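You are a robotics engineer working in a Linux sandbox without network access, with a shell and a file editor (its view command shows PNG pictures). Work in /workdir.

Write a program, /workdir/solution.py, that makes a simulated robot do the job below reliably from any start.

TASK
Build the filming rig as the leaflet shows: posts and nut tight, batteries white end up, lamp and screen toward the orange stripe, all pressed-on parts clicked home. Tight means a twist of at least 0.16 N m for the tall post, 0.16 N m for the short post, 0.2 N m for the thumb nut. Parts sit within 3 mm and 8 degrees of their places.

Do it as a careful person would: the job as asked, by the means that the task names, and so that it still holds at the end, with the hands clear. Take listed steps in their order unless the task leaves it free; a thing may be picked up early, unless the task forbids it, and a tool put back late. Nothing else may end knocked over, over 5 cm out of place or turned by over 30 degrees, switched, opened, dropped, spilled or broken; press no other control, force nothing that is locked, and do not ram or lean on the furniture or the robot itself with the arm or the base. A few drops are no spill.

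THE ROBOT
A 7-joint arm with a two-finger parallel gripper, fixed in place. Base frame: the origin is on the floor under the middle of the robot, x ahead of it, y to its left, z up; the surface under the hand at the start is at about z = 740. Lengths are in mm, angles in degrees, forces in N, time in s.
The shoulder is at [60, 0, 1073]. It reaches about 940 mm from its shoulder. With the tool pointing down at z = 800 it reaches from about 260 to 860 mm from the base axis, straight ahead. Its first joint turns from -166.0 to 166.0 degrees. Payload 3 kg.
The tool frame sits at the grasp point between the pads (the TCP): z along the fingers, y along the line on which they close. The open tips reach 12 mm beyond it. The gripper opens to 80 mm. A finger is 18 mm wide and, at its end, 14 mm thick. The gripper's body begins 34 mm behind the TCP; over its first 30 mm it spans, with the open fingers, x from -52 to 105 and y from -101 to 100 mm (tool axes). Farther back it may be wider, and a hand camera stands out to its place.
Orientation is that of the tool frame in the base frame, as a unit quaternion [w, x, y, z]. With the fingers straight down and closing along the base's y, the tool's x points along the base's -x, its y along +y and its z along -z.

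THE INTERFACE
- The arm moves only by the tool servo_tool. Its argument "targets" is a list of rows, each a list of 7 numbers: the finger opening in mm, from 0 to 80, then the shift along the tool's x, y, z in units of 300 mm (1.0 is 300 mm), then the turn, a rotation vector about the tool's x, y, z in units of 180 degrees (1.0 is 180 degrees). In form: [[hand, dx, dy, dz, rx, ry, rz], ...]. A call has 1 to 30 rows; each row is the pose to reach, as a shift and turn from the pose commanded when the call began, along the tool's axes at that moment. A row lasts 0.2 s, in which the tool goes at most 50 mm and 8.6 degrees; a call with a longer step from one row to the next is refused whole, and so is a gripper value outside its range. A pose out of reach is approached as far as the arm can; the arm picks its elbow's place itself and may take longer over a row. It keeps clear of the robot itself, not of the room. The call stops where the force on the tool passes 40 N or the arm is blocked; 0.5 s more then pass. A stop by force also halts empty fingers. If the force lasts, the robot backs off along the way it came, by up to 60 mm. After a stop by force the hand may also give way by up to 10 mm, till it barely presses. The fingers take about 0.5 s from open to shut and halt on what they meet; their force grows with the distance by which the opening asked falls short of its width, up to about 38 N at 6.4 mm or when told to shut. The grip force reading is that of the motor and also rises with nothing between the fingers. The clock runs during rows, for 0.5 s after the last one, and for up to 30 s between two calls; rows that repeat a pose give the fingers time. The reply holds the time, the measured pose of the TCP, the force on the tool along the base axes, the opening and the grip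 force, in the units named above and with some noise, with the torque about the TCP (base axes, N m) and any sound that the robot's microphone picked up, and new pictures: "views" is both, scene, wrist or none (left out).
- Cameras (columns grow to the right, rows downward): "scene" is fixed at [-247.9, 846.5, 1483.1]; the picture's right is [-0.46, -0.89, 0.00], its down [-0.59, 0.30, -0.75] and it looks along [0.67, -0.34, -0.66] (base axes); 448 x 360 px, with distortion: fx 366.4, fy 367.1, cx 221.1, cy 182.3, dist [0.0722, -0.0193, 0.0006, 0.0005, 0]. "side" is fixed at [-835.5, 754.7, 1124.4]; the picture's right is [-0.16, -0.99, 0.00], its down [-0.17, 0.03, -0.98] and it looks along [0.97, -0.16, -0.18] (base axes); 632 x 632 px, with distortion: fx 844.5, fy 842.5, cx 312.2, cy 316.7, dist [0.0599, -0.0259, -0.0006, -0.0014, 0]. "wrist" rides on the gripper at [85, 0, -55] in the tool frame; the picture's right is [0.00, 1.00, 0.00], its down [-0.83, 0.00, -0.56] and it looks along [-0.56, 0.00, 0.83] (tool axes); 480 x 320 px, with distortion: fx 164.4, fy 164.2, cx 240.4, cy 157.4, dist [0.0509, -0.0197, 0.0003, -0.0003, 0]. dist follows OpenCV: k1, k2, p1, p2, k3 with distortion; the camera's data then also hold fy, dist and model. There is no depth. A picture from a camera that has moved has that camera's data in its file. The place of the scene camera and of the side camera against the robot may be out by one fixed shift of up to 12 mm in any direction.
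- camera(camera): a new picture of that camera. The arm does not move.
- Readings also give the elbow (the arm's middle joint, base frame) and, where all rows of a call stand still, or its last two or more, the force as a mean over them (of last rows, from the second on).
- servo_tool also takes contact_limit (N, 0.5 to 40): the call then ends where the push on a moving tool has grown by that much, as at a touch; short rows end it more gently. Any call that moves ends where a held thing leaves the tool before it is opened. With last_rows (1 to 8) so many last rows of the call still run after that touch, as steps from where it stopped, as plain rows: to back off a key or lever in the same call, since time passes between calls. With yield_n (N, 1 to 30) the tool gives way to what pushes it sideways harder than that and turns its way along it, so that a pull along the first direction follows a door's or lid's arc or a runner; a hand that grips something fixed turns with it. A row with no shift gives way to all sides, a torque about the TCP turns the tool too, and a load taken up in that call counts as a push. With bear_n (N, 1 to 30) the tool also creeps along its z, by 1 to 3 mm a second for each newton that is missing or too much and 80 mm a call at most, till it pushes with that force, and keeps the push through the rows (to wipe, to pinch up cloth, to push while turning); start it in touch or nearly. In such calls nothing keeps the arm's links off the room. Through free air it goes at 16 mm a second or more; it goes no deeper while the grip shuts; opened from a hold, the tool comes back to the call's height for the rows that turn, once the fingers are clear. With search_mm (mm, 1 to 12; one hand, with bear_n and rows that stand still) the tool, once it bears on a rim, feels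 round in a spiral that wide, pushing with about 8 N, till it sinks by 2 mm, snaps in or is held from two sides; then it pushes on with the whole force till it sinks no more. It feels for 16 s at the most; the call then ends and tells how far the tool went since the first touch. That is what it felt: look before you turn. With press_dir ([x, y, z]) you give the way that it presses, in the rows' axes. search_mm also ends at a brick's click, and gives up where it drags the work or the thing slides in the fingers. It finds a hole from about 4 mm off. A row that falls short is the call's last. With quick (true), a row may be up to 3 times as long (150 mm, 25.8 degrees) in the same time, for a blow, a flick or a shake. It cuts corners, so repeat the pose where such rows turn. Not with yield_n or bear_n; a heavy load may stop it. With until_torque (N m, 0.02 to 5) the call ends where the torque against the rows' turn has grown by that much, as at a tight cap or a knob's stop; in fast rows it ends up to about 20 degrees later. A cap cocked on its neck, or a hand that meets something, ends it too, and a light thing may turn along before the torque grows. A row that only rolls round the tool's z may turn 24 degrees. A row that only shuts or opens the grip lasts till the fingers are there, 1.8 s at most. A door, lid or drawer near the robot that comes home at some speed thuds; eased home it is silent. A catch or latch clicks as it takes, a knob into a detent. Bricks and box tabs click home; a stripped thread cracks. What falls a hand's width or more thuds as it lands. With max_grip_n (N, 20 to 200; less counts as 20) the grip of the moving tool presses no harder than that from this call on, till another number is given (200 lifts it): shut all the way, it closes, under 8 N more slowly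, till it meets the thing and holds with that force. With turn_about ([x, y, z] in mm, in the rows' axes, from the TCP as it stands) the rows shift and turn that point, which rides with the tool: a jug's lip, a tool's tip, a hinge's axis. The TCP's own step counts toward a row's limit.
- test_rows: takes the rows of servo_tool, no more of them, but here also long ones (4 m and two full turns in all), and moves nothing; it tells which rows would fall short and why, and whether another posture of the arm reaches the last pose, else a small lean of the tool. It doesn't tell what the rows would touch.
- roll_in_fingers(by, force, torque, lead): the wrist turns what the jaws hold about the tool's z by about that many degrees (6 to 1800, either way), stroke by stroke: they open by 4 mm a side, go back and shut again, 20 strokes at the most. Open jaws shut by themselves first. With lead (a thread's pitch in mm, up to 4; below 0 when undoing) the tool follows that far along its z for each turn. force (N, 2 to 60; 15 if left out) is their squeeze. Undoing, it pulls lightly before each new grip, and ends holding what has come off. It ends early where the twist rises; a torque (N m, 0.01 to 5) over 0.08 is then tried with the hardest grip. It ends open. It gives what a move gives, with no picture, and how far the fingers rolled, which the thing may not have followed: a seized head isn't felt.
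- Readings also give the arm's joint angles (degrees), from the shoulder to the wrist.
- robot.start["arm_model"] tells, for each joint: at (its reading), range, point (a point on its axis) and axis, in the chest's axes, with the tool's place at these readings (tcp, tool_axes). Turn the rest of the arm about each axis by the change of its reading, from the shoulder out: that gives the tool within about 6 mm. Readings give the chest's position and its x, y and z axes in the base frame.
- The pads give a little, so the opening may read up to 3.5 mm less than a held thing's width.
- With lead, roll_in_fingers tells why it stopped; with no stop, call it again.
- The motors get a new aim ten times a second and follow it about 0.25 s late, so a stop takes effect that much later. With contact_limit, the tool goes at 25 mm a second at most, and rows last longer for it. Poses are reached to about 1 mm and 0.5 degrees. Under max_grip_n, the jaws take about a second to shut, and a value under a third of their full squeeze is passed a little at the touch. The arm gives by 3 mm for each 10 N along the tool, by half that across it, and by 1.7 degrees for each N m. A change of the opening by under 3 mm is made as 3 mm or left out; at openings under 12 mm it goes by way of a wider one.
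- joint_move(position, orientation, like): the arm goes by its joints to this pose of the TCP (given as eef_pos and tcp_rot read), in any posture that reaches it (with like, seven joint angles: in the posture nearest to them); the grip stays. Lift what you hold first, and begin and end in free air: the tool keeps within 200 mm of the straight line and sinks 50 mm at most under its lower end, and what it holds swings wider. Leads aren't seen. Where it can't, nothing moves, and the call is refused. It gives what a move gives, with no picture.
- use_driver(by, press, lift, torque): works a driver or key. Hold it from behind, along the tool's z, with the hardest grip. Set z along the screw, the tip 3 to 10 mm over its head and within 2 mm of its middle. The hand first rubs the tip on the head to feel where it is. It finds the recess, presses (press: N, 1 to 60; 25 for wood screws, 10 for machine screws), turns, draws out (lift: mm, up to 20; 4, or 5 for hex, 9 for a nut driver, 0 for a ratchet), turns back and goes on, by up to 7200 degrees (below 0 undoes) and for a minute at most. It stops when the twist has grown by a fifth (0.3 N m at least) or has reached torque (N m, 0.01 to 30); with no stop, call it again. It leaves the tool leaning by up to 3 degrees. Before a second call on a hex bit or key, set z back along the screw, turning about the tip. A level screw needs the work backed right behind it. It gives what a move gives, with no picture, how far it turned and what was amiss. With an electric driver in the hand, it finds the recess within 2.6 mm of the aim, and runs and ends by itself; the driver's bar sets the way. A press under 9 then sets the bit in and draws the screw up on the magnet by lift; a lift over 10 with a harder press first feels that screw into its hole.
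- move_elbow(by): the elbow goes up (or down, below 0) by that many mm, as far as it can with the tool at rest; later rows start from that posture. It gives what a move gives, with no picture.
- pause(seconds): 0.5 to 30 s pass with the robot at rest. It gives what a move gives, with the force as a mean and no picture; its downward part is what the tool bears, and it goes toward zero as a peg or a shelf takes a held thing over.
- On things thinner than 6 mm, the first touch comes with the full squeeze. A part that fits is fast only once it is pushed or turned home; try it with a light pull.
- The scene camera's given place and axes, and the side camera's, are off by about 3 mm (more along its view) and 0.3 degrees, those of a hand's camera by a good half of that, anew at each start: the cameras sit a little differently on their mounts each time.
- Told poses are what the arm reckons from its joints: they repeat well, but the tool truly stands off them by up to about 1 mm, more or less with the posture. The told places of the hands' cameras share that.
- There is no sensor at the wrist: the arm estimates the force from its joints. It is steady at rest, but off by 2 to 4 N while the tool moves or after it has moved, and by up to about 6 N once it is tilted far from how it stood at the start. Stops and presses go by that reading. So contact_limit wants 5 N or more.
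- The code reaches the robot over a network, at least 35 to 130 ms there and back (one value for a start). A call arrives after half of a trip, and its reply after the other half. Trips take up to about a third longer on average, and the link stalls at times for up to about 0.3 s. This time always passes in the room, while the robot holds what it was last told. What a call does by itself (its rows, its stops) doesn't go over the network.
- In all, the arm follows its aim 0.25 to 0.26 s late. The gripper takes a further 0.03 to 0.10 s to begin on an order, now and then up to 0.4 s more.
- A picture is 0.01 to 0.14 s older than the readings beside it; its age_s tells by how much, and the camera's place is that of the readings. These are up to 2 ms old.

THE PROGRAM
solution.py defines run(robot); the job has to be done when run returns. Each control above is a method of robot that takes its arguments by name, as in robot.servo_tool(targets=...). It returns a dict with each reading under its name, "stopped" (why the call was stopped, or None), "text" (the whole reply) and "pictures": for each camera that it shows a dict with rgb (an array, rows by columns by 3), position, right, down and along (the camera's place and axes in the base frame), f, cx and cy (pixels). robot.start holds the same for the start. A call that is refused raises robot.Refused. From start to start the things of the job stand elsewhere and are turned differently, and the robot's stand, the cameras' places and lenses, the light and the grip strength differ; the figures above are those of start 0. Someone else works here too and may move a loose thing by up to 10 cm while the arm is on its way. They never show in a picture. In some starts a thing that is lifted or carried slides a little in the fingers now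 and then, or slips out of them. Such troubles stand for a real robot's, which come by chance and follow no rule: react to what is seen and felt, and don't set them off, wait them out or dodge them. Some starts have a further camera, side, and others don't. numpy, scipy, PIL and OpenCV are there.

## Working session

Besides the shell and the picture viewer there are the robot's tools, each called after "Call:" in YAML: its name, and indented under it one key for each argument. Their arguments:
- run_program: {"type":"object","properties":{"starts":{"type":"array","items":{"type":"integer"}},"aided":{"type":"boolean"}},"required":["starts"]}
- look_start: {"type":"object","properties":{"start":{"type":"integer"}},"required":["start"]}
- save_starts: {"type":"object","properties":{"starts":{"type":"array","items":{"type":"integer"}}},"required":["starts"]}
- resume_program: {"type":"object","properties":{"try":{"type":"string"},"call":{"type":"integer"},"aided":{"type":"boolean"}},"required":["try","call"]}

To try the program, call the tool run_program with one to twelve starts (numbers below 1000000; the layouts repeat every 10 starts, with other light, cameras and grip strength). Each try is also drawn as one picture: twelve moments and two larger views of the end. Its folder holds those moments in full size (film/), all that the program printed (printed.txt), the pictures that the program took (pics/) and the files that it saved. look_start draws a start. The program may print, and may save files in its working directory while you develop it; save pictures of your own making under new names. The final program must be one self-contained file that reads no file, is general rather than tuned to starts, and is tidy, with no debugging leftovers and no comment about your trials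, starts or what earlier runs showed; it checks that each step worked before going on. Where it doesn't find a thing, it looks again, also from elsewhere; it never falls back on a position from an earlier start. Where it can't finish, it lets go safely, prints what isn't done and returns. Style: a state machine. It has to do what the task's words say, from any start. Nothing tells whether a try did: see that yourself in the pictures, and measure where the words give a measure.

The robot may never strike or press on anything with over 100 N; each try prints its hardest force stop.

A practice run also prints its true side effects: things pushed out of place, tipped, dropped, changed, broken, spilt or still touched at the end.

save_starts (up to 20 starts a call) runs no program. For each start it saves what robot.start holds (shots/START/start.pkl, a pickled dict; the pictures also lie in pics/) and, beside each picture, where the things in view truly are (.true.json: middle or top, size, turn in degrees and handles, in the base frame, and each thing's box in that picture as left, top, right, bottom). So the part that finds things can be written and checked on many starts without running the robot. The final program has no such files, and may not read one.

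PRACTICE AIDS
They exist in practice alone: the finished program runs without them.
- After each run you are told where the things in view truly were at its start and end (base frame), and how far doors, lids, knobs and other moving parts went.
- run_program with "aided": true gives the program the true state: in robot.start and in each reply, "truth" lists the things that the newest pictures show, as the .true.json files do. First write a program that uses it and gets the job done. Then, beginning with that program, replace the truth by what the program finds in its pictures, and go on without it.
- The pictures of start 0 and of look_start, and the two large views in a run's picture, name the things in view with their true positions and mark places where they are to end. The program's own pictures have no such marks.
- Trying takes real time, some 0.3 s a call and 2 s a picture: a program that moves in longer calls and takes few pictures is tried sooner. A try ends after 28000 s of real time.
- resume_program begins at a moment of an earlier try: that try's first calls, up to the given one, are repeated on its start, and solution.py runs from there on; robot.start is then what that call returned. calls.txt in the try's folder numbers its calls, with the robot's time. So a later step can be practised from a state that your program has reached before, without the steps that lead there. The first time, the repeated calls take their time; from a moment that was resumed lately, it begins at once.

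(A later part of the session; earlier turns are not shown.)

```bash
cd /workdir; cat src/g_finder.py src/h_planner.py
```

```text
# ---------------------------------------------------------------- finding things

CONVINCING = 0.22  # the evidence that a fit needs
YAW_STEPS = {"plate": 4, "leaflet": 6, "block": 10, "lamp": 10, "cradle": 10}


class Finder:
    """Keeps the bench's places true with the cameras."""

    def __init__(self, arm, bench, pilot):
        self.arm, self.bench, self.pilot = arm, bench, pilot
        self.mount = np.eye(4)
        scene = View(arm.reading, self.mount, camera="scene")
        self.tint = scene.tint
        bench.note(scene)
        self.bearing = self._bearing_of_job(scene)

    def _bearing_of_job(self, scene):
        """The way from the shoulder to the orange and wooden things that the fixed camera sees."""
        cells = self.bench.cells + Z * (self.bench.table + 10)
        pixels, visible = scene.project(cells)
        visible &= (self.bench.room_gap(cells) > 0) & (np.linalg.norm(cells - self.arm.shoulder, axis=1) < 1050)
        weights = scene.at(scene.colours["orange"], pixels[visible]) + 1e-4
        return self.arm.bearing(np.average(cells[visible], axis=0, weights=weights))

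    def look(self):
        reading = {**self.arm.reading, **self.arm.robot.camera(camera="wrist")}
        view = View(reading, self.mount, self.tint)
        saw(reading, view)  #dev
        if not self.pilot.load:
            self.bench.note(view)
        return view

    def look_from(self, tools):
        views = []
        for tool in tools:
            self.pilot.travel(tool, 80)
            views.append(self.look())
        return views

    def stations(self, radius, height, sides, roll=0):
        """Poses on an arc round the shoulder, as far as they are free."""
        tools = [tool_at((*(self.arm.shoulder + direction(self.bearing + side) * radius)[:2], self.bench.table + height),
                         self.bearing + side + roll) for side in sides]
        return [tool for tool in tools if self.pilot.clearance([tool], 80) > 25]

    def overview(self, turned=0):
        return (self.look_from(self.stations(520, 340, (turned, turned - 15, turned + 15)))
                + self.look_from(self.stations(560, 250, np.arange(30, -31, -15) + turned)))

    def far_views(self, turned=0):
        return (self.look_from(self.stations(750, 250, np.array((-30, -15, 0, 15)) + turned, 80))
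                + self.look_from(self.stations(750, 250, np.array((15, 30)) + turned, -80)))

    def survey(self):
        """Finds all things, and the camera's true mount from how the pictures agree on them."""
        self.arm.fly(self.arm.sweep(self.arm.aim, self.stations(520, 340, (0, -10, 10, -20, 20))[0]))
        views = []
        for turned in (0, 40, -40):
            views = views[-8:] + self.overview(turned)
            self.search(("plate", "leaflet"), views)
            if "plate" in self.bench.places and "leaflet" in self.bench.places:
                break
        else:
            raise Trouble("the plate and the leaflet were not found")
        plate = self.bench.places["plate"]
        self.bearing = self.arm.bearing(plate[:3, 3])
        views += self.far_views()
        round_plate = [tool_at(apply(plate, spot), self.bearing + roll, lean) for spot, roll, lean in (
            ((70, -40, 190), -70, 10), ((60, -60, 165), 0, 15), ((-60, -70, 165), -20, 25), ((-80, -40, 190), 40, 0),
            ((0, -50, 180), 95, 10), ((0, -20, 210), 165, 0))]
        close = self.look_from([self.arm.within_reach(tool) for tool in round_plate if self.pilot.clearance([tool], 80) > 20])
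        self.calibrate(["plate"], close, views)
        self.search(LOOSE, views + close)
        self.calibrate([name for name in LOOSE if name in self.bench.places and name != "leaflet"], views + close)

    def calibrate(self, names, views, others=()):
        before = self.bench.places[names[0]][2, 3]
        self.mount, places = calibrate(views, self.bench.things(names), self.bench.others(names))
        rise = places[0][2, 3] - before
        self.bench.table += rise
        for name in [name for name in self.bench.places if name not in self.bench.bases]:
            motion = places[names.index(name)] @ inverse(self.bench.places[name]) if name in names else pose(Z * rise)
            self.bench.move(name, motion)
        for view in others:
            view.mount = self.mount
        log("mount", self.mount[:3, 3].round(2), "table %.2f" % self.bench.table)  #dev

    def search(self, names, views, middle=None, radius=620):
        """Searches the pictures for those of the things that are missing, within radius of middle."""
        bench = self.bench
        if middle is None:
            middle = self.arm.shoulder + direction(self.bearing) * 680

        def wanted(cells):
            return ((np.hypot(*(cells - middle)[:, :2].T) < radius) & (bench.room_gap(cells) > -10)
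                    & (np.abs(np.hypot(*(cells - self.arm.shoulder)[:, :2].T) - 720) < 400))

        volume = Volume(views, bench.things(bench.places), middle - radius, middle + radius, bench.table, wanted)
        for name in [name for name in names if name in bench.missing]:
            yaws = [0] if name in ROUND else range(0, 360, YAW_STEPS.get(name, 15))
            places = volume.likely_places(SHAPES[name], LEANING if name == "leaflet" else np.eye(4), yaws)
            places = (place for place in itertools.islice(places, 60) if self.has_room(name, place, 12))
            judged = [self.judge(name, place, views) for place in itertools.islice(places, 6)]
            evidence, place = max(judged, key=lambda pair: pair[0], default=(0, np.eye(4)))
            log("search", name, " ".join("%.2f" % e for e, _ in judged), off(name, place))  #dev
            if evidence > CONVINCING:
                bench.regain(name, place)

    def judge(self, name, place, views):
        """Fits a missing thing near place; gives the evidence for it and the fitted place."""
        things = [(SHAPES[member], place @ inside) for member, inside in self.bench.missing[name].items()]
        views = sorted(views, key=lambda view: distance(view.camera, place))[:6]
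        freedom = (15, 15, 0, 0, 0, 0 if name in ROUND else 15)
        fit = fit_things(things, views, pose(place[:3, 3]), freedom, self.bench.others([]), (7, 5, 3, 2, 1.5))
        return fit.evidence * self.has_room(name, fit.motion @ place, 4), fit.motion @ place

    def has_room(self, name, place, overlap):
        """Whether the thing could stand there, given how far it may seem to overlap with others."""
        points = apply(place, SHAPES[name].cloud[::3])
        return all(shape.gap(apply(inverse(other), points)).min() > -min(overlap, 0.7 * shape.halves.min(1).max())
                   for shape, other in self.bench.others(["leaflet"]))

    def refit(self, name, views, slack=5.0, least=CONVINCING):
        """Corrects the place of a thing and of all that it carries; tells whether the pictures show it there."""
        bench, group = self.bench, self.bench.group(name)
        blockers = bench.others(group)
        if self.pilot.load:
            blockers.append((SHAPES[self.pilot.load[0]], views[-1].tool @ self.pilot.load[1]))
        freedom = (slack, slack, 0, 0, 0, 0 if name in ROUND else slack)
        reaches = (8, 5, 3, 2, 1.5) if slack > 4 else (4, 3, 2, 1.5)
        fit = fit_things(bench.things(group), views, pose(bench.places[name][:3, 3]), freedom, blockers, reaches)
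        log("refit", name, told(fit, bench.places[name]), off(name, fit.motion @ bench.places[name]))  #dev
        if fit.evidence > least:
            bench.move(name, fit.motion)
        return fit.evidence > least

    def views_of(self, name, count=2):
        shape, place = SHAPES[name], self.bench.places[name]
        target = apply(place, (*shape.middle[:2], 0.8 * shape.high[2]))
        return self.look_from(self.pilot.viewpoints(target, shape.radius, count, self.bench.group(name)))

    def locate(self, name):
        """Looks at a thing on the table from two sides, and farther round if it is not where it was."""
        views, last = self.views_of(name), self.bench.places[name][:3, 3]
        if not self.refit(name, views):
            self.bench.lose(name)
            views += self.look_from(self.pilot.viewpoints(last + 30 * Z, 200, 3))
            self.search([name], views, last, 170 + SHAPES[name].radius)

    def hunt(self):
        """Looks over the whole table for what is missing."""
        turned = np.random.default_rng().uniform(-8, 8)
        self.search(LOOSE, self.overview(turned) + self.far_views(turned))

    def seen_in_hand(self, view):
        """The held part's pose in the tool's frame as this picture shows it, with the fit's support."""
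        name, held = self.pilot.load
        fit = fit_things([(SHAPES[name], view.tool @ held)], [view], view.tool, (2, 0.3, 3, 0.3, 3, 0.3))
        log("held", name, told(fit, view.tool @ held, view.tool), "nominal", off(name, view.tool @ held))  #dev
        return inverse(view.tool) @ fit.motion @ view.tool @ held, fit.support

    def follow_slide(self, first, view):
        """Corrects the held part's pose by how it has slid in the fingers since the first picture of it there."""
        (before, _), (now, support) = first, self.seen_in_hand(view)
        name, held = self.pilot.load
        corners = SHAPES[name].corners
        if support > 0.3 and np.linalg.norm(apply(now, corners) - apply(before, corners), axis=1).max() > 2.5:
            log("SLID", name, off(name, view.tool @ now @ inverse(before) @ held))  #dev
            return now @ inverse(before) @ held
        return held


# ---------------------------------------------------------------- planning

HOVER = 34  # how far back from a grasp the hand takes its last look
BLOCKED = 25  # the cost of having to move a loose part out of the way first
LEANS = (0, 8, -8, 15, -15, 22, -22, 30, -30)
FAR_LEANS = (*LEANS, 38, -38, 46, -46, 54, -54)
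WORK_SPOTS = [(*LAMP_STUD, 60), (*MIC_STUD, 40), (0, 30, 85)]  # where the hand must stand upright over the plate


class Kind(Enum):
    MOUNT = "mount"
    PARK = "set aside"
    DRAG = "draw nearer"
    PUSH = "push back"


@dataclass
class Move:
    kind: Kind
    name: str
    grip: Grip
    grasp: np.ndarray  # the tool in the thing's frame
    goal: np.ndarray
    costs: Counter  # by cause; a thing in the way is named

    @property
    def cost(self):
        return sum(self.costs.values())


def dragged(place, handle, shift, radius):
    """The places of a thing that swings freely behind the handle it is drawn by; radius is that of its footing."""
    places, count = [], int(np.linalg.norm(shift) / 15) + 2
    for _ in range(count):
        arm, step = (apply(place, handle) - place[:3, 3]) * (1, 1, 0), shift / count
        spin = np.degrees(np.cross(arm, step)[2] / (radius ** 2 + arm @ arm))
        place = upright(*(place[:3, 3] + step + arm - turn(Z, spin) @ arm), yaw_of(place) + spin)
        places.append(place)
    return places


class Planner:
    """Chooses how to take each thing and where to put it, within reach and clear of all else."""

    def __init__(self, arm, bench):
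        self.arm, self.bench = arm, bench
        self.homes = {}  # where the plate and the block belong

    def is_loose(self, name):
        return name in STEPS and name not in self.bench.bases

    def crowding(self, gaps, margin):
        return Counter({name: max(margin + 5 - gap, 0) if gap >= margin else BLOCKED if self.is_loose(name) else np.inf
                        for name, gap in gaps.items()})

    def handling(self, name, place, grip, grasp, ignore=()):
        """The costs of having the hand at a thing: of coming to it, gripping it and rising."""
        tool = place @ grasp
        spare = self.arm.spare_reach(tool)
        if spare < 6:
            return Counter(reach=np.inf)
        approach = [backed(tool, length) for length in (0, HOVER / 2, HOVER)]
        gaps = self.bench.hand_gaps(approach + [raised(tool, 20), raised(tool, 45)], grip.opening, [name, *ignore])
        gaps["itself"] = gap_between(hand_shape(round(grip.opening)), approach, SHAPES[name], place)
        costs = self.crowding(gaps, 1.2)
        if np.inf not in costs.values():
            costs |= self.crowding(self.bench.hand_gaps([tool], grip.width, [name, *ignore]), 1.2)
        return costs + Counter(reach=(30 - spare) / 5, lean=np.linalg.norm(attitude(tool)[1]) / 6,
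                               roll=abs(self.arm.roll(tool)) / 120)

    def transfers(self, kind, name, goals, leans):
        """The ways to pick up a part and bring it to one of the goals."""
        place, step = self.bench.places[name], STEPS[name]
        above = step.rest if kind is Kind.MOUNT and step.joint != "snap" else 0
        for (rank, grip), lean in itertools.product(enumerate(step.grips), leans):
            grasps = grip.grasps([lean])
            picks = [(self.handling(name, place, grip, grasp), grasp) for grasp in grasps]
            picks = sorted((pick for pick in picks if sum(pick[0].values()) < np.inf), key=lambda p: sum(p[0].values()))
            for (costs, grasp), goal in itertools.product(picks[:1] if name in ROUND else picks, goals):
                for spun in [goal @ other @ inverse(grasp) for other in grasps] if name in ROUND else [goal]:
                    yield Move(kind, name, grip, grasp, spun,
                               costs + self.handling(name, raised(spun, above), grip, grasp) + Counter(grip=2 * rank))

    def mounts(self, name):
        seat = self.bench.seat(name)
        return self.transfers(Kind.MOUNT, name, [seat, seat @ upright(yaw=180)] if name == "cover" else [seat], LEANS)

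    def parkings(self, name, avoid=(), distance_=0):
        """The ways to set a part down on bare table near at hand, at least distance_ from the points to avoid."""
        bench, place, shape = self.bench, self.bench.places[name], SHAPES[name]
        size, start = np.hypot(*np.maximum(-shape.low, shape.high)[:2]), self.arm.bearing(place[:3, 3])
        spots = [(*(self.arm.shoulder + direction(start + side) * radius)[:2], bench.table)
                 for radius in range(480, 750, 20) for side in np.arange(-50, 50, 2.5)]
        ring = np.array([direction(angle) * (size + 12) * share for angle in range(0, 360, 30) for share in (0, 0.5, 1)])
        goals = []
        for spot in sorted(spots, key=lambda spot: np.linalg.norm(spot - place[:3, 3])):
            goal = upright(*spot, yaw_of(place) + self.arm.bearing(spot) - start)
            if (all(np.hypot(*np.subtract(spot, point)[:2]) > distance_ + size for point in avoid)
                    and all(distance(goal, other) > 50 for other in (place, *goals)) and bench.is_bare(spot + ring).all()
                    and min(bench.gaps(shape, [goal], [name]).values()) >= NEAR):
                goals.append(goal)
                if len(goals) == 2:
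                    break
        return self.transfers(Kind.PARK, name, goals, FAR_LEANS)

    def spare_reach(self, name, place):
        """How well the work on a thing, or on what it carries, would lie within reach if it stood at place."""
        if name == "plate":
            return min(map(self.arm.spare_upright, apply(place, WORK_SPOTS)))
        if name == "block":
            return min(self.spare_reach(item, place @ IN_BLOCK[item]) for item in self.bench.group(name)[1:])
        return self.arm.spare_upright(apply(place, STEPS[name].grips[0].point))

    def handles(self, name):
        """The grips to draw a thing by, each with the part that it takes; and the radius of the thing's footing."""
        if name == "plate":
            return [(post, STEPS[post].grips[0]) if self.bench.bases.get(post) == name else (name, grip)
                    for post, grip in STUD_GRIPS.items()], 130
        if name == "block":
            return [(item, STEPS[item].grips[0]) for item in self.bench.group(name)[1:] if item != "phone"], 75
        return [(name, grip) for grip in NEAR_GRIPS.get(name, ())], 1e3

    def drags(self, name):
        """The ways to draw a thing over the table till it lies within reach."""
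        bench, place, group = self.bench, self.bench.places[name], self.bench.group(name)
        handles, footing = self.handles(name)
        lack = 26 - self.spare_reach(name, place)
        for part, grip in handles:
            holds = [(self.handling(part, bench.places[part], grip, grasp), bench.places[part] @ grasp)
                     for grasp in grip.grasps(FAR_LEANS if part == name else LEANS)]
            holds = sorted((hold for hold in holds if sum(hold[0].values()) < np.inf), key=lambda h: sum(h[0].values()))
            for (costs, tool), side in itertools.product(holds[:3], range(-60, 61, 10)):
                handle, heading = apply(inverse(place), tool[:3, 3]), direction(self.arm.bearing(tool[:3, 3]) + 180 + side)
                ways = [(dragged(place, handle, heading * length, footing), length) for length in range(15, 230, 10)]
                way, length = min(ways, key=lambda pair: self.shortfall(name, pair[0][-1]) + pair[1] / 30)
                if self.shortfall(name, way[-1]) < 0.7 * lack:
                    tools = line(tool, shifted(tool, heading * length), 20)
                    yield Move(Kind.DRAG, name, grip, inverse(place) @ tool, shifted(place, heading * length),
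                               costs + self.crowding(bench.hand_gaps(tools, grip.opening, group), 2.5)
                               + self.crowding(bench.gaps(SHAPES[name], way[1:], group), 5)
                               + Counter(way=(length / 30) ** 2, lack=self.shortfall(name, way[-1]),
                                         spin=abs(wrap(yaw_of(way[-1]) - yaw_of(place))) / 1.5))

    def shortfall(self, name, place):
        astray = distance(place, self.homes[name]) - 44 if name == "plate" else 0
        return max(26 - self.spare_reach(name, place), 0) + max(astray, 0) / 2

    def pushes(self):
        place, home = self.bench.places["block"], self.homes["block"]
        way = line(place, home, 20)
        for grip in PUSH_GRIPS:
            for grasp in (tool_at(grip.point, heading, lean) for heading, lean in ((90, 0), (90, 15), (90, 30), (270, 0), (270, -20))):
                yield Move(Kind.PUSH, "block", grip, grasp, home,
                           self.handling("block", place, grip, grasp) + self.handling("block", home, grip, grasp)
                           + self.crowding(self.bench.hand_gaps([at @ grasp for at in way], grip.opening, ["block"]), 2.5))

    def best(self, moves, depth=2):
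        """The cheapest of the moves, or the move that clears its way; None if there is none."""
        moves = sorted((move for move in moves if move.cost < np.inf), key=lambda move: move.cost)
        for move in moves[:4]:
            blockers = [name for name, cost in move.costs.items() if cost >= BLOCKED and name in self.bench.places]
            if not blockers:
                return move
            place = self.bench.places[move.name]
            way = [place] if move.kind in (Kind.MOUNT, Kind.PARK) else line(place, move.goal, 20)
            avoid = [at[:3, 3] for at in (place, move.goal, *way)]
            clearing = depth and self.best(self.parkings(blockers[0], avoid, SHAPES[move.name].radius + 50), depth - 1)
            if clearing:
                return clearing
        return None

    def toward_mounting(self, name):
        """The next move that brings the part nearer to its place on the rig."""
        for carrier in {"plate", self.bench.root(name)} - {name}:
            if self.spare_reach(carrier, self.bench.places[carrier]) < 13:
                move = self.best(self.drags(carrier))
                if move:
                    return move
        move = self.best(self.mounts(name))
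        if move and move.kind is Kind.MOUNT:
            for other in self.hemmed_in(move):
                return self.best(self.parkings(other, [move.goal[:3, 3]], 150)) or move
        if not move and self.is_loose(name):
            move = self.best(self.parkings(name)) or self.best(self.drags(name))
        return move

    def can_take(self, name):
        return any(sum(self.handling(name, self.bench.places[name], grip, grasp).values()) < np.inf
                   for grip in STEPS[name].grips for grasp in grip.grasps(LEANS))

    def hemmed_in(self, move):
        """The loose parts that can be taken now, but no longer once the move is made."""
        future = Planner(self.arm, copy.copy(self.bench))
        future.bench.places = {**self.bench.places, move.name: move.goal}
        future.bench.bases = {**self.bench.bases, move.name: STEPS[move.name].base}
        return [name for name, place in future.bench.places.items() if future.is_loose(name)
                and distance(place, move.goal) < 220 and not future.can_take(name) and self.can_take(name)]

    def screwing_arc(self, name):
        """The heading at which to begin a stroke, and how far the hand can turn from there."""
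        grip = STEPS[name].grips[0]
        point, rolls = apply(self.bench.seat(name), grip.point), np.arange(ROLL_RANGE[1], ROLL_RANGE[0], -3)
        headings = self.arm.bearing(point) + rolls
        free = [min(self.bench.hand_gaps([tool_at(point, heading)], grip.opening, [name]).values()) > 2.5
                for heading in headings]
        runs = [[heading for heading, _ in run] for clear, run in itertools.groupby(zip(headings, free), lambda p: p[1]) if clear]
        run = max(runs, key=len, default=[0])
        if run[0] - run[-1] < 18:
            raise Trouble(f"there is no room to turn the {name}")
        spare = max(run[0] - run[-1] - 150, 0) / 2
        return run[0] - spare, run[0] - run[-1] - 2 * spare
```

```bash
cd /workdir; cat src/i_builder.py; cat dev/hooks.py dev/mk.py dev/det.py dev/ov.py dev/exp.py dev/ed.py
```

```text
# ---------------------------------------------------------------- the job

MOST_MOVES = 12  # toward any one part
MOST_TROUBLES = 5  # with any one part
TIGHT = 0.25  # N m


class State(Enum):
    SURVEY = auto()
    PLAN = auto()
    APPROACH = auto()
    GRIP = auto()
    SLIDE = auto()
    CARRY = auto()
    SET_DOWN = auto()
    ALIGN = auto()
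    INSERT = auto()
    PRESS = auto()
    RELEASE = auto()
    SCREW = auto()
    CHECK = auto()
    RECOVER = auto()
    FINISH = auto()
    DONE = auto()


class Builder:
    """The state machine. Each state is the method of its name, which gives the next state or raises Trouble."""

    def __init__(self, robot):
        self.arm = Arm(robot)
        self.bench = Bench(self.arm.shoulder)
        self.pilot = Pilot(self.arm, self.bench)
        self.finder = Finder(self.arm, self.bench, self.pilot)
        self.planner = Planner(self.arm, self.bench)
        self.done = []
        self.moves, self.troubles = Counter(), Counter()
        self.move = None
        self.gripped = None  # how the held part showed when it was taken
        self.origin = None  # where the held part came from, and what carried it there

    @property
    def part(self):
        """The part whose turn it is."""
        return next((name for name in STEPS if name not in self.done), "block")

    def run(self, state=State.SURVEY):
        while state is not State.DONE:
            try:
                entering(self, state)  #dev
                state = getattr(self, state.name.lower())()
            except (Trouble, self.arm.robot.Refused) as trouble:
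                print(f"{self.part}, {state.name.lower()}: {trouble}")
                self.troubles[self.part] += 1
                state = State.DONE if state is State.FINISH else State.RECOVER

    def survey(self):
        self.finder.survey()
        return State.PLAN

    def plan(self):
        bench, planner = self.bench, self.planner
        if bench.missing:
            self.finder.hunt()
        for name in ("plate", "block"):
            if name in bench.places:
                planner.homes.setdefault(name, bench.places[name])
        if any(name not in bench.places for name in ("plate", "leaflet", self.part)):
            raise Trouble("not found: " + ", ".join(bench.missing))
        if self.part in STEPS:
            self.move = planner.toward_mounting(self.part)
        elif distance(bench.places["block"], planner.homes["block"]) > 25:
            self.move = planner.best(planner.pushes())
        else:
            return State.FINISH
        self.moves[self.part] += 1
        if not self.move or self.moves[self.part] > MOST_MOVES:
            raise Trouble("no way to go on was found")
        log("MOVE", self.move.kind.name, self.move.name, self.move.grip.point, "lean %.0f" % np.linalg.norm(attitude(self.move.grasp)[1]), {k: round(float(v)) for k, v in self.move.costs.items() if v > 2})  #dev
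        return State.APPROACH

    def approach(self):
        """Comes to the thing and makes sure that it still stands there."""
        move, bench = self.move, self.bench
        self.pilot.travel(backed(bench.places[move.name] @ move.grasp, HOVER), move.grip.opening)
        before = bench.places[move.name]
        if not self.finder.refit(bench.root(move.name), [self.finder.look()]) or distance(before, bench.places[move.name]) > 8:
            self.finder.locate(bench.root(move.name))
            return State.PLAN
        return State.GRIP

    def grip(self):
        arm, move = self.arm, self.move
        tool = self.bench.places[move.name] @ move.grasp
        arm.settle(backed(tool, HOVER - 6))
        if arm.creep(tool, 4) > 3:
            raise Trouble(f"the fingers met something on their way to the {move.name}")
        if move.kind is not Kind.PUSH:
            arm.shut(move.grip.force)
            log("gripped", arm.width, (inverse(tool) @ arm.tool)[:3, 3].round(1), arm.force.round())  #dev
            if not move.grip.fits(arm.width):
                raise Trouble(f"the fingers did not get the {move.name}")
        return State.SLIDE if move.kind in (Kind.DRAG, Kind.PUSH) else State.CARRY

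    def slide(self):
        """Draws or pushes a thing over the table, and looks where it came to stand."""
        arm, bench, move = self.arm, self.bench, self.move
        place, start = bench.places[move.name], arm.tool
        lift = 2.0 if move.name in STEPS else 0.0
        stopped = arm.follow([raised(arm.aim, lift), *line(raised(arm.aim, lift), raised(move.goal @ move.grasp, lift), 6, 2)])
        log("slid", stopped, arm.force.round(), arm.width)  #dev
        shift = (arm.tool[:3, 3] - start[:3, 3]) * (1, 1, 0)
        arm.follow([raised(arm.aim if move.kind is Kind.PUSH else arm.tool, -lift)])
        if move.kind is Kind.DRAG:
            reached = dragged(place, move.grasp[:3, 3], shift, self.planner.handles(move.name)[1])[-1]
        else:
            reached = shifted(move.goal, place[:3, 3] + shift - move.goal[:3, 3])
        bench.move(move.name, reached @ inverse(place))
        self.let_go()
        self.finder.locate(move.name)
        return State.PLAN

    def carry(self):
        arm, bench, move = self.arm, self.bench, self.move
        place = bench.places[move.name]
        slip = (inverse(place @ move.grasp) @ arm.tool)[:3, 3] * (1, 0, 1)
        self.origin = place, bench.bases.get(move.name)
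        self.pilot.load = move.name, shifted(inverse(move.grasp), -slip)
        bench.forget(move.name)
        self.gripped = self.finder.seen_in_hand(self.finder.look())
        arm.fly([arm.within_reach(tool) for tool in line(arm.aim, raised(arm.aim, 30), 5)])
        self.check_hold()
        step = STEPS[move.name]
        above = pose((*step.shy[:2], step.entry + 10)) if move.kind is Kind.MOUNT else pose(12 * Z)
        self.pilot.travel(self.tool_for(move.goal @ above))
        self.check_hold()
        return State.ALIGN if move.kind is Kind.MOUNT else State.SET_DOWN

    def tool_for(self, place):
        return place @ inverse(self.pilot.load[1])

    def check_hold(self):
        if not self.move.grip.fits(self.arm.width):
            raise Trouble(f"the {self.move.name} left the fingers")

    def let_go(self):
        self.arm.hold(1, self.move.grip.opening)
        self.pilot.load = None
        self.arm.fly([self.arm.within_reach(tool) for tool in line(self.arm.aim, backed(self.arm.aim, HOVER), 10)])

    def set_down(self):
        name, goal = self.move.name, self.move.goal
        self.pilot.load = name, self.finder.follow_slide(self.gripped, self.finder.look())
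        self.arm.settle(self.tool_for(raised(goal, 6)))
        self.arm.creep(self.tool_for(raised(goal, -0.5)), 1.5)
        self.bench.put(name, goal)
        self.let_go()
        return State.PLAN

    def align(self):
        """Over its seat, finds how the part lies in the fingers and where its base stands."""
        bench, move = self.bench, self.move
        base, view = STEPS[move.name].base, self.finder.look()
        self.pilot.load = move.name, self.finder.follow_slide(self.gripped, view)
        before = bench.places[base]
        if not self.finder.refit("plate", [view], 2):
            raise Trouble("the rig is not where it was")
        if base not in ROUND and base != "plate":
            self.finder.refit(base, [view], 0.7)
        move.goal = bench.places[base] @ inverse(before) @ move.goal
        return State.INSERT

    def insert(self):
        arm, move, step = self.arm, self.move, STEPS[self.move.name]
        seated = self.tool_for(move.goal)
        arm.settle(raised(seated, step.entry + 3))
        self.check_hold()
        goal = raised(seated, step.rest - 1)
        arm.creep(goal, 2.5)
        log("lowered", (inverse(move.goal) @ arm.tool @ self.pilot.load[1])[:3, 3].round(1), arm.force.round())  #dev
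        for width in (3, 5):
            if arm.tool[2, 3] - goal[2, 3] > 5.5:
                arm.search(width)
                log("searched", (inverse(move.goal) @ arm.tool @ self.pilot.load[1])[:3, 3].round(1), arm.force.round(), arm.reading["stopped"][:70] if arm.reading["stopped"] else "")  #dev
                arm.creep(raised(arm.aim, min(goal[2, 3] - arm.tool[2, 3], 0)), 2.5)
        self.check_hold()
        if arm.tool[2, 3] - goal[2, 3] > 5.5:
            raise Trouble(f"the {move.name} did not go in")
        return State.PRESS if step.joint == "snap" else State.RELEASE

    def press(self):
        """Presses deeper and deeper, as the arm gives, until the part clicks."""
        arm, snaps = self.arm, self.arm.snaps
        seated = raised(arm.aim, self.tool_for(self.move.goal)[2, 3] - arm.aim[2, 3])
        for depth in np.arange(3, 18, 2.0):
            arm.follow(line(arm.aim, raised(seated, -depth), 2))
            log("pressed", depth, "%.1f" % (arm.tool[2, 3] - seated[2, 3]), arm.force.round(), arm.reading.get("heard"))  #dev
            if arm.snaps > snaps or arm.force[2] > 30:
                break
        arm.follow([raised(arm.aim, arm.tool[2, 3] - arm.aim[2, 3])])
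        if arm.snaps == snaps:
            raise Trouble(f"the {self.move.name} did not click")
        return State.RELEASE

    def release(self):
        name, step = self.move.name, STEPS[self.move.name]
        self.bench.put(name, self.bench.seat(name), step.base)
        if step.joint == "screw":
            self.arm.hold(1, self.move.grip.opening)
            self.pilot.load = None
            return State.SCREW
        self.let_go()
        return State.CHECK

    def screw(self):
        """Winds the part down stroke by stroke, until it stands up to a firm twist."""
        arm, name, step = self.arm, self.move.name, STEPS[self.move.name]
        grip, (heading, arc) = step.grips[0], self.planner.screwing_arc(name)
        point, turned, tight = apply(self.bench.seat(name), grip.point), 0, False
        if arm.tool[2, 2] > -0.998 or not 0 <= (heading - attitude(arm.tool)[0]) % 360 <= arc:
            self.let_go()
            self.pilot.travel(tool_at(point + HOVER * Z, heading), grip.opening)
            arm.settle(tool_at(point + HOVER * Z, heading))
            if arm.creep(tool_at(point + step.rest * Z, heading)) > 3:
                raise Trouble(f"the fingers met something on their way to the {name}")
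        while not tight:
            if turned > 360 * (step.rest + 4) / LEAD:
                raise Trouble(f"the {name} does not get tight")
            arm.fly(arm.sweep(arm.aim, tool_at(point + max(step.rest - turned * LEAD / 360, 0.5) * Z, heading)), grip.opening)
            seated = arm.wind(arc)
            turned += arm.reading["fingers rolled"] + 20 * seated
            log("wound", round(turned), (arm.tool[:3, 3] - point).round(1), arm.force.round(), arm.reading.get("strokes"), str(arm.reading["stopped"])[:30]) if seated else 0  #dev
            if seated or turned > 360 * (step.rest + 1) / LEAD:
                arm.fly(arm.sweep(arm.aim, tool_at(point, heading)), grip.opening)
                arm.settle(tool_at(point, heading))
                tight = arm.tighten() > TIGHT
                arm.hold(1, grip.opening)
        self.let_go()
        return State.CHECK

    def check(self):
        """Looks whether the part sits in its seat."""
        bench, name = self.bench, self.move.name
        views = self.finder.views_of(name)
        self.finder.refit("plate", views, 2)
        seat = bench.seat(name)
        fit = fit_things([(SHAPES[name], seat)], views, seat, (1.5, 1.5, 3, 0, 0, 0 if name in ROUND else 4), bench.others([name]))
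        log("CHECK", name, told(fit, seat, seat), off(name, fit.motion @ seat))  #dev
        if name not in ROUND and fit.evidence > CONVINCING:
            error = inverse(seat) @ fit.motion @ seat
            bench.put(name, seat @ upright(*error[:2, 3], 0, yaw_of(error)), STEPS[name].base)
        self.done.append(name)
        return State.PLAN

    def recover(self):
        halt()  #dev
        return State.FINISH

    def finish(self):
        self.pilot.travel(self.finder.stations(520, 340, (0, 10, -10))[0], 80)
        left = [name for name in STEPS if name not in self.done]
        print("Not done: " + ", ".join(left) if left else "The rig is built.")
        return State.DONE


def run(robot):
    Builder(robot).run()
# development hooks: logging, truth comparison, state snapshots
import pickle,os,sys,time,glob
NAMES={'rig plate':'plate','phone cradle':'cradle','smartphone':'phone','lamp filter':'filter','thumb nut':'nut','video lamp':'lamp','battery cover':'cover','top clamp':'clamp','microphone holder':'holder','parts block':'block'}
DEV=dict(truth=[],robot=None,t0=time.time(),last=None)
def ncall(): return DEV['robot']._n-1+DEV.get('offset',0)
def log(*a,quiet=False):
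    with open('log.txt','a') as f: print('#%d'%ncall(),*a,file=f)
def saw(reading,view):
    DEV['truth']=reading.get('truth') or []
    pickle.dump(reading,open('v%04d.pkl'%ncall(),'wb'))
def show(P): return '%s yaw %.1f tilt %.1f'%(P[:3,3].round(1),yaw_of(P),tilt_of(P))
def off(name,P):
    key='battery' if 'battery' in name and name!='cover' else name
    c=[t for t in DEV['truth'] if NAMES.get(t['name'],t['name'])==key]
    if not c: return ''
    m=apply(P,SHAPES[name].middle); t=min(c,key=lambda t:np.linalg.norm(m-t['centre']))
    return 'ERR(%.1f %.1f %.1f%s%s)'%(*(m-t['centre']),'' if name in ROUND else ' y%.1f'%wrap(yaw_of(P)-t['yaw'],180),' t%d/%.0f'%(t['tilt'],tilt_of(P)) if t['tilt'] or tilt_of(P)>1 else '')
def told(fit,place,frame=None):
    F=pose(place[:3,3]) if frame is None else frame; D=inverse(F)@fit.motion@F
    return 's%.2f n%d c%.2f d(%.1f %.1f %.1f|%.1f %.1f %.1f)'%(fit.support,fit.seen,fit.colour,*D[:3,3],*Rotation.from_matrix(D[:3,:3]).as_rotvec(degrees=True))
class Halt(Exception): pass
def halt(): raise Halt()
def snapshot(b,state):
    d=dict(state=state.name,call=ncall())
    for k in ('arm','bench','pilot','finder','planner',''):
        o=getattr(b,k) if k else b
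        d[k]={a:v for a,v in vars(o).items() if a not in('arm','bench','pilot','finder','planner','robot','cells','move','reading')}
    d['move']=b.move and {**vars(b.move),'kind':b.move.kind.name,'grip':vars(b.move.grip)}
    d['tint']=b.finder.tint
    pickle.dump(d,open('s%04d_%s.pkl'%(ncall(),state.name),'wb'))
def restore(b,f):
    d=pickle.load(open(f,'rb'))
    for k in ('arm','bench','pilot','finder','planner',''): vars(getattr(b,k) if k else b).update(d[k])
    m=d['move']; b.move=m and Move(**{**m,'kind':Kind[m['kind']],'grip':Grip(**m['grip'])})
    return State[d['state']]
def entering(b,state):
    snapshot(b,state)
    if state.name in('PLAN','RECOVER','FINISH'): log('==',state.name,b.part,'real %.0fs'%(time.time()-DEV['t0']),'sim %.0f'%b.arm.reading['time'])
    if state.name=='PLAN' and b.part==DEV.get('until'): halt()
def dev_run(robot,resume=None,until=None):
    DEV.update(robot=robot,until=until)
    global print
    import builtins
    def print(*a,**k):
        builtins.print(*a,**k)
        if 'file' not in k: log('PRINT',*a)
    try:
        if resume:
            Finder.__init__=lambda s,a,b,p:vars(s).update(arm=a,bench=b,pilot=p)
            b=Builder(robot); st=restore(b,resume); DEV['offset']=pickle.load(open(resume,'rb'))['call']+1; b.run(st)
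        else: Builder(robot).run()
    except Halt: print('halted')
# python3 dev/mk.py dev [resume.pkl|-] [until]   |   python3 dev/mk.py final
import sys,glob,os
src=''.join(open(f).read() for f in sorted(glob.glob('/workdir/src/[a-z]_*.py')))
if sys.argv[1]=='final':
    out='\n'.join(l for l in src.split('\n') if not l.rstrip().endswith('#dev'))
else:
    resume=sys.argv[2] if len(sys.argv)>2 and sys.argv[2]!='-' else None
    out=src+'\n\n'+open('/workdir/dev/hooks.py').read()+'\ndef run(robot): dev_run(robot,%r,%r)\n'%(resume and os.path.abspath(resume),sys.argv[3] if len(sys.argv)>3 else None)
open('/workdir/solution.py','w').write(out); compile(out,'solution.py','exec')
exec(open('/workdir/dev/data.py').read())
cal=pickle.load(open('dev/cal.pkl','rb'))
class R: pass
def log(*a): print(a[1][:5],a[2][:14],a[3],end=' | ') if a[0]=='search' else 0
for s in map(int,sys.argv[1:]):
    M,T=cal[s]; r=R(); r.start=pickle.load(open('runs/023_start%d/start.pkl'%s,'rb')); t=time.time()
    def off(n,P): return '' if n=='leaflet' or distance(P,T[n])<6 and (n in ROUND or abs(wrap(yaw_of(P)-yaw_of(T[n]),180 if n=='cover' else 360))<5) else 'WRONG'
    arm=Arm(r); b=Bench(arm.shoulder); F=Finder(arm,b,None); print(s,end=' ')
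    vs=[View(q,np.eye(4),F.tint) for q in readings('runs/023_start%d'%s)]
    for v in vs[:8]: b.note(v)
    F.search(('plate','leaflet'),vs[:8]); F.bearing=arm.bearing(b.places['plate'][:3,3])
    for v in vs[8:]: b.note(v)
    F.calibrate(['plate'],vs[14:],vs); F.search(LOOSE,vs); print('%.0fs'%(time.time()-t),flush=True)
# overlay of the model (from the snapshot before the picture) on saved views: python3 dev/ov.py run call[:name] ...
exec(open('/workdir/dev/data.py').read())
def snap(d,c):
    fs=[f for f in sorted(glob.glob(d+'/s*.pkl')) if int(os.path.basename(f)[1:5])<c]; return pickle.load(open(fs[-1],'rb'))
def load(d,c):
    S=snap(d,c); r=pickle.load(open('%s/v%04d.pkl'%(d,c),'rb')); v=View(r,S['finder']['mount'],S['tint']); P=dict(S['bench']['places'])
    if S['pilot']['load']: P[S['pilot']['load'][0]]=v.tool@S['pilot']['load'][1]
    elif S['state']=='CARRY': P[S['move']['name']]=v.tool@inverse(S['move']['grasp'])
    return S,r,v,P
if __name__=='__main__':
    ims=[]
    for a in sys.argv[1:]:
        if '_start' in a: d='runs/'+a; continue
        c,n=(a.split(':')+[None])[:2]; S,r,v,P=load(d,int(c)); s=4 if n else 1.5
        raw=draw(v,[],s); im=draw(v,[(SHAPES[k],p) for k,p in P.items()],s) if n else raw
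        if n:
            u=v.project(apply(P[n],SHAPES[n].middle)[None])[0][0]; x,y=int(np.clip(u[0]-55,0,370)*s),int(np.clip(u[1]-55,0,210)*s)
            im=np.vstack([raw[y:y+440,x:x+440],im[y:y+440,x:x+440]])
        ims.append(im)
    if not n:
        while len(ims)%2: ims.append(ims[0]*0)
        cv2.imwrite('pics/a.png',np.vstack([np.hstack(ims[i:i+2]) for i in range(0,len(ims),2)]))
    else: cv2.imwrite('pics/a.png',np.hstack(ims))
# python3 dev/exp.py snapshot.pkl body.py : builds a solution that restores a snapshot and runs an experiment(b)
import sys,glob,os
src=''.join(open(f).read() for f in sorted(glob.glob('/workdir/src/[a-z]_*.py')))
out=src+'\n\n'+open('/workdir/dev/hooks.py').read()+open(sys.argv[2]).read()+'''
def run(robot):
    DEV.update(robot=robot); Finder.__init__=lambda s,a,b,p:vars(s).update(arm=a,bench=b,pilot=p)
    b=Builder(robot); restore(b,%r); b.arm.aim=b.arm.tool; experiment(b)
'''%os.path.abspath(sys.argv[1])
open('/workdir/solution.py','w').write(out)
def sub(p,*pairs):
    p='/workdir/src/'+p; s=open(p).read()
    for a,b in zip(pairs[::2],pairs[1::2]):
        assert a in s,(p,a); s=s.replace(a,b)
    open(p,'w').write(s)
def between(p,a,b,new):
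    p='/workdir/src/'+p; s=open(p).read(); i=s.index(a); j=s.index(b,i) if b else len(s); open(p,'w').write(s[:i]+new+s[j:])
```

```bash
cd /workdir; cat dev/data.py dev/plan.py dev/top.py dev/mont.py; ls runs/023_start20 | head -40; ls start0/pics
```

```text
import sys,glob,pickle,time,os
for _f in sorted(glob.glob('/workdir/src/[a-z]_*.py')): exec(compile(open(_f).read(),_f,'exec'))
def log(*a,**k): pass
NAMES={'rig plate':'plate','phone cradle':'cradle','smartphone':'phone','lamp filter':'filter','thumb nut':'nut','video lamp':'lamp','battery cover':'cover','top clamp':'clamp','microphone holder':'holder','parts block':'block'}
def readings(d): return [pickle.load(open(f,'rb')) for f in sorted(glob.glob(d+'/v*.pkl'))]
def truths(rs):
    T={}
    for r in rs:
        for t in r['truth']: T[NAMES.get(t['name'],t['name'])]=upright(*t['centre'][:2],740.5,t['yaw'])
    T['block']=T['filter']; T.pop('battery',0)
    for n,p in IN_BLOCK.items(): T[n]=T['block']@p
    return T
def show(P): return '%s yaw %.1f tilt %.1f'%(P[:3,3].round(1),yaw_of(P),tilt_of(P))
def draw(view,things,s=2):
    im=cv2.resize((np.sqrt(view.light)*255).astype(np.uint8)[:,:,::-1],None,fx=s,fy=s,interpolation=cv2.INTER_CUBIC)
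    for sh,P in things:
        p,t,c=sh.outline(apply(inverse(P),view.camera[:3,3])); q,v=view.project(apply(P,p[c]))
        for u in q[v]: im[int((u[1]+.5)*s),int((u[0]+.5)*s)]=(0,255,0)
    return im
# kinematic dry run of the planner on the saved layouts
exec(open('/workdir/dev/data.py').read())
class R: pass
def setup(s):
    st=pickle.load(open('runs/023_start%d/start.pkl'%s,'rb')); r=R(); r.start=st; arm=Arm(r); b=Bench(arm.shoulder)
    M,T=pickle.load(open('dev/cal.pkl','rb'))[s]; sc=View(st,np.eye(4),None,'scene'); b.note(sc)
    for q in readings('runs/023_start%d'%s)[:14]: b.note(View(q,M,sc.tint))
    T=dict(T); T['leaflet']=T['leaflet']@pose((0,-76,0))@LEANING; b.table=T['plate'][2,3]
    for n in LOOSE: b.regain(n,T[n])
    return arm,b
def dry(arm,b,quiet=False):
    pl=Planner(arm,b); pl.homes={n:b.places[n] for n in('plate','block')}; pi=Pilot(arm,b); out=[]
    def do(m,t):
        P=b.places[m.name]; tool=P@m.grasp; g=m.goal@m.grasp
        lean=np.linalg.norm(attitude(tool)[1])
        bad={k:round(v) for k,v in m.costs.items() if v>3.5 and k not in('lean','reach','way')}
        if m.kind is not Kind.MOUNT or lean>1 or bad or m.costs['grip']: out.append('%s %s%s l%.0f%s'%(m.kind.name,m.name,' %.0f'%distance(P,m.goal) if m.kind is not Kind.MOUNT else '',lean,bad or ''))
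        if m.kind is Kind.DRAG:
            b.move(m.name,dragged(P,m.grasp[:3,3],m.goal[:3,3]-P[:3,3],pl.handles(m.name)[1])[-1]@inverse(P)); out[-1]+=' yaw %.0f'%wrap(yaw_of(b.places[m.name])-yaw_of(P))
        elif m.kind is Kind.PUSH: b.move(m.name,m.goal@inverse(P))
        else: b.put(m.name,b.seat(m.name) if m.kind is Kind.MOUNT else m.goal,STEPS[m.name].base if m.kind is Kind.MOUNT else None)
    for n in STEPS:
        for k in range(7):
            t=time.time(); m=pl.toward_mounting(n)
            if not m: out.append('FAIL '+n); return out
            do(m,time.time()-t)
            if m.kind is Kind.MOUNT: break
        else: out.append('FAIL loop '+n); return out
        if STEPS[n].joint=='screw':
            try: out.append('arc %.0f'%pl.screwing_arc(n)[1])
            except Trouble as e: out.append('FAIL '+str(e))
        v=pi.viewpoints(apply(b.places[n],(0,0,.8*SHAPES[n].high[2])),SHAPES[n].radius,2,[n])
        if len(v)<2: out.append('views %s %d'%(n,len(v)))
    while distance(b.places['block'],pl.homes['block'])>25:
        m=pl.best(pl.pushes())
        if not m: out.append('FAIL push'); break
        do(m,0)
    out.append('plate moved %.0f'%distance(b.places['plate'],pl.homes['plate']))
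    return out
if __name__=='__main__':
    for s in map(int,sys.argv[1:]):
        arm,b=setup(s); t=time.time(); print(s,'; '.join(dry(arm,b)),'%.0fs'%(time.time()-t),flush=True)
exec(open('/workdir/dev/data.py').read())
def topview(T,extra=(),size=520,s=0.62,c=None):
    im=np.full((size,size,3),255,np.uint8); P=T['plate']; F=upright(*P[:2,3],0,yaw_of(P)) if c is None else c; I=inverse(F)
    f=lambda p:np.c_[size/2+(apply(I,p)[:,0]-30)*s,size*0.42-apply(I,p)[:,1]*s].astype(np.int32)
    for r in (700,780,850):
        cv2.polylines(im,[f(np.array([np.array([60,0,0])+direction(a)*(r-0) for a in range(-180,181,2)]))],False,(200,200,255),1)
    for n,P in T.items():
        if n not in SHAPES: print(n,show(P)); continue
        q=f(apply(P,SHAPES[n].cloud)); cv2.polylines(im,[cv2.convexHull(q)],True,(0,0,0),1); cv2.putText(im,n[:4],tuple(q.mean(0).astype(int).tolist()),0,.35,(255,0,0),1)
    for p,col in extra:
        for u in f(p): cv2.circle(im,tuple(u.tolist()),1,col,-1)
    return im
if __name__=='__main__':
    cal=pickle.load(open('dev/cal.pkl','rb')); ims=[]
    for s in (20,21,22,24,26,27):
        T=dict(cal[s][1]); T['leaflet']=T['leaflet']@pose((0,-76,0))@LEANING
        im=topview(T); cv2.putText(im,str(s),(5,20),0,.6,(0,0,255),1); ims.append(im)
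    cv2.imwrite('pics/a.png',np.vstack([np.hstack(ims[:3]),np.hstack(ims[3:])]))
import sys,glob,pickle,cv2,numpy as np
def load(f):
    if f.endswith('.png'): return cv2.imread(f)
    r=pickle.load(open(f,'rb')); return np.ascontiguousarray(r['pictures']['wrist']['rgb'][:,:,::-1])
def mont(files,out,box=None,s=2,cols=4,gamma=1.0):
    ims=[]
    for f in files:
        im=load(f)
        if box: im=im[box[1]:box[3],box[0]:box[2]]
        im=cv2.resize(im,None,fx=s,fy=s,interpolation=cv2.INTER_CUBIC)
        if gamma!=1: im=(255*(im/255.)**gamma).astype(np.uint8)
        cv2.putText(im,f.split('/')[-1][:-4],(4,16),0,.55,(0,255,255),1); ims.append(im)
    while len(ims)%cols: ims.append(ims[0]*0)
    cv2.imwrite(out,np.vstack([np.hstack(ims[i:i+cols]) for i in range(0,len(ims),cols)]))
if __name__=='__main__':
    box=eval(sys.argv[1]); s=float(sys.argv[2]); cols=int(sys.argv[3]); g=float(sys.argv[4])
    mont(sys.argv[5:],'/workdir/pics/m.png',box,s,cols,g)
calls.txt
film
film.png
pics
printed.txt
solution.py
start.pkl
v002.pkl
v004.pkl
v006.pkl
v008.pkl
v010.pkl
v012.pkl
v014.pkl
v016.pkl
v018.pkl
v020.pkl
v022.pkl
v024.pkl
v026.pkl
v028.pkl
v030.pkl
v032.pkl
v034.pkl
v036.pkl
v038.pkl
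v041.pkl
000_scene.json
000_scene.png
000_side.json
000_side.png
000_wrist.json
000_wrist.png
```

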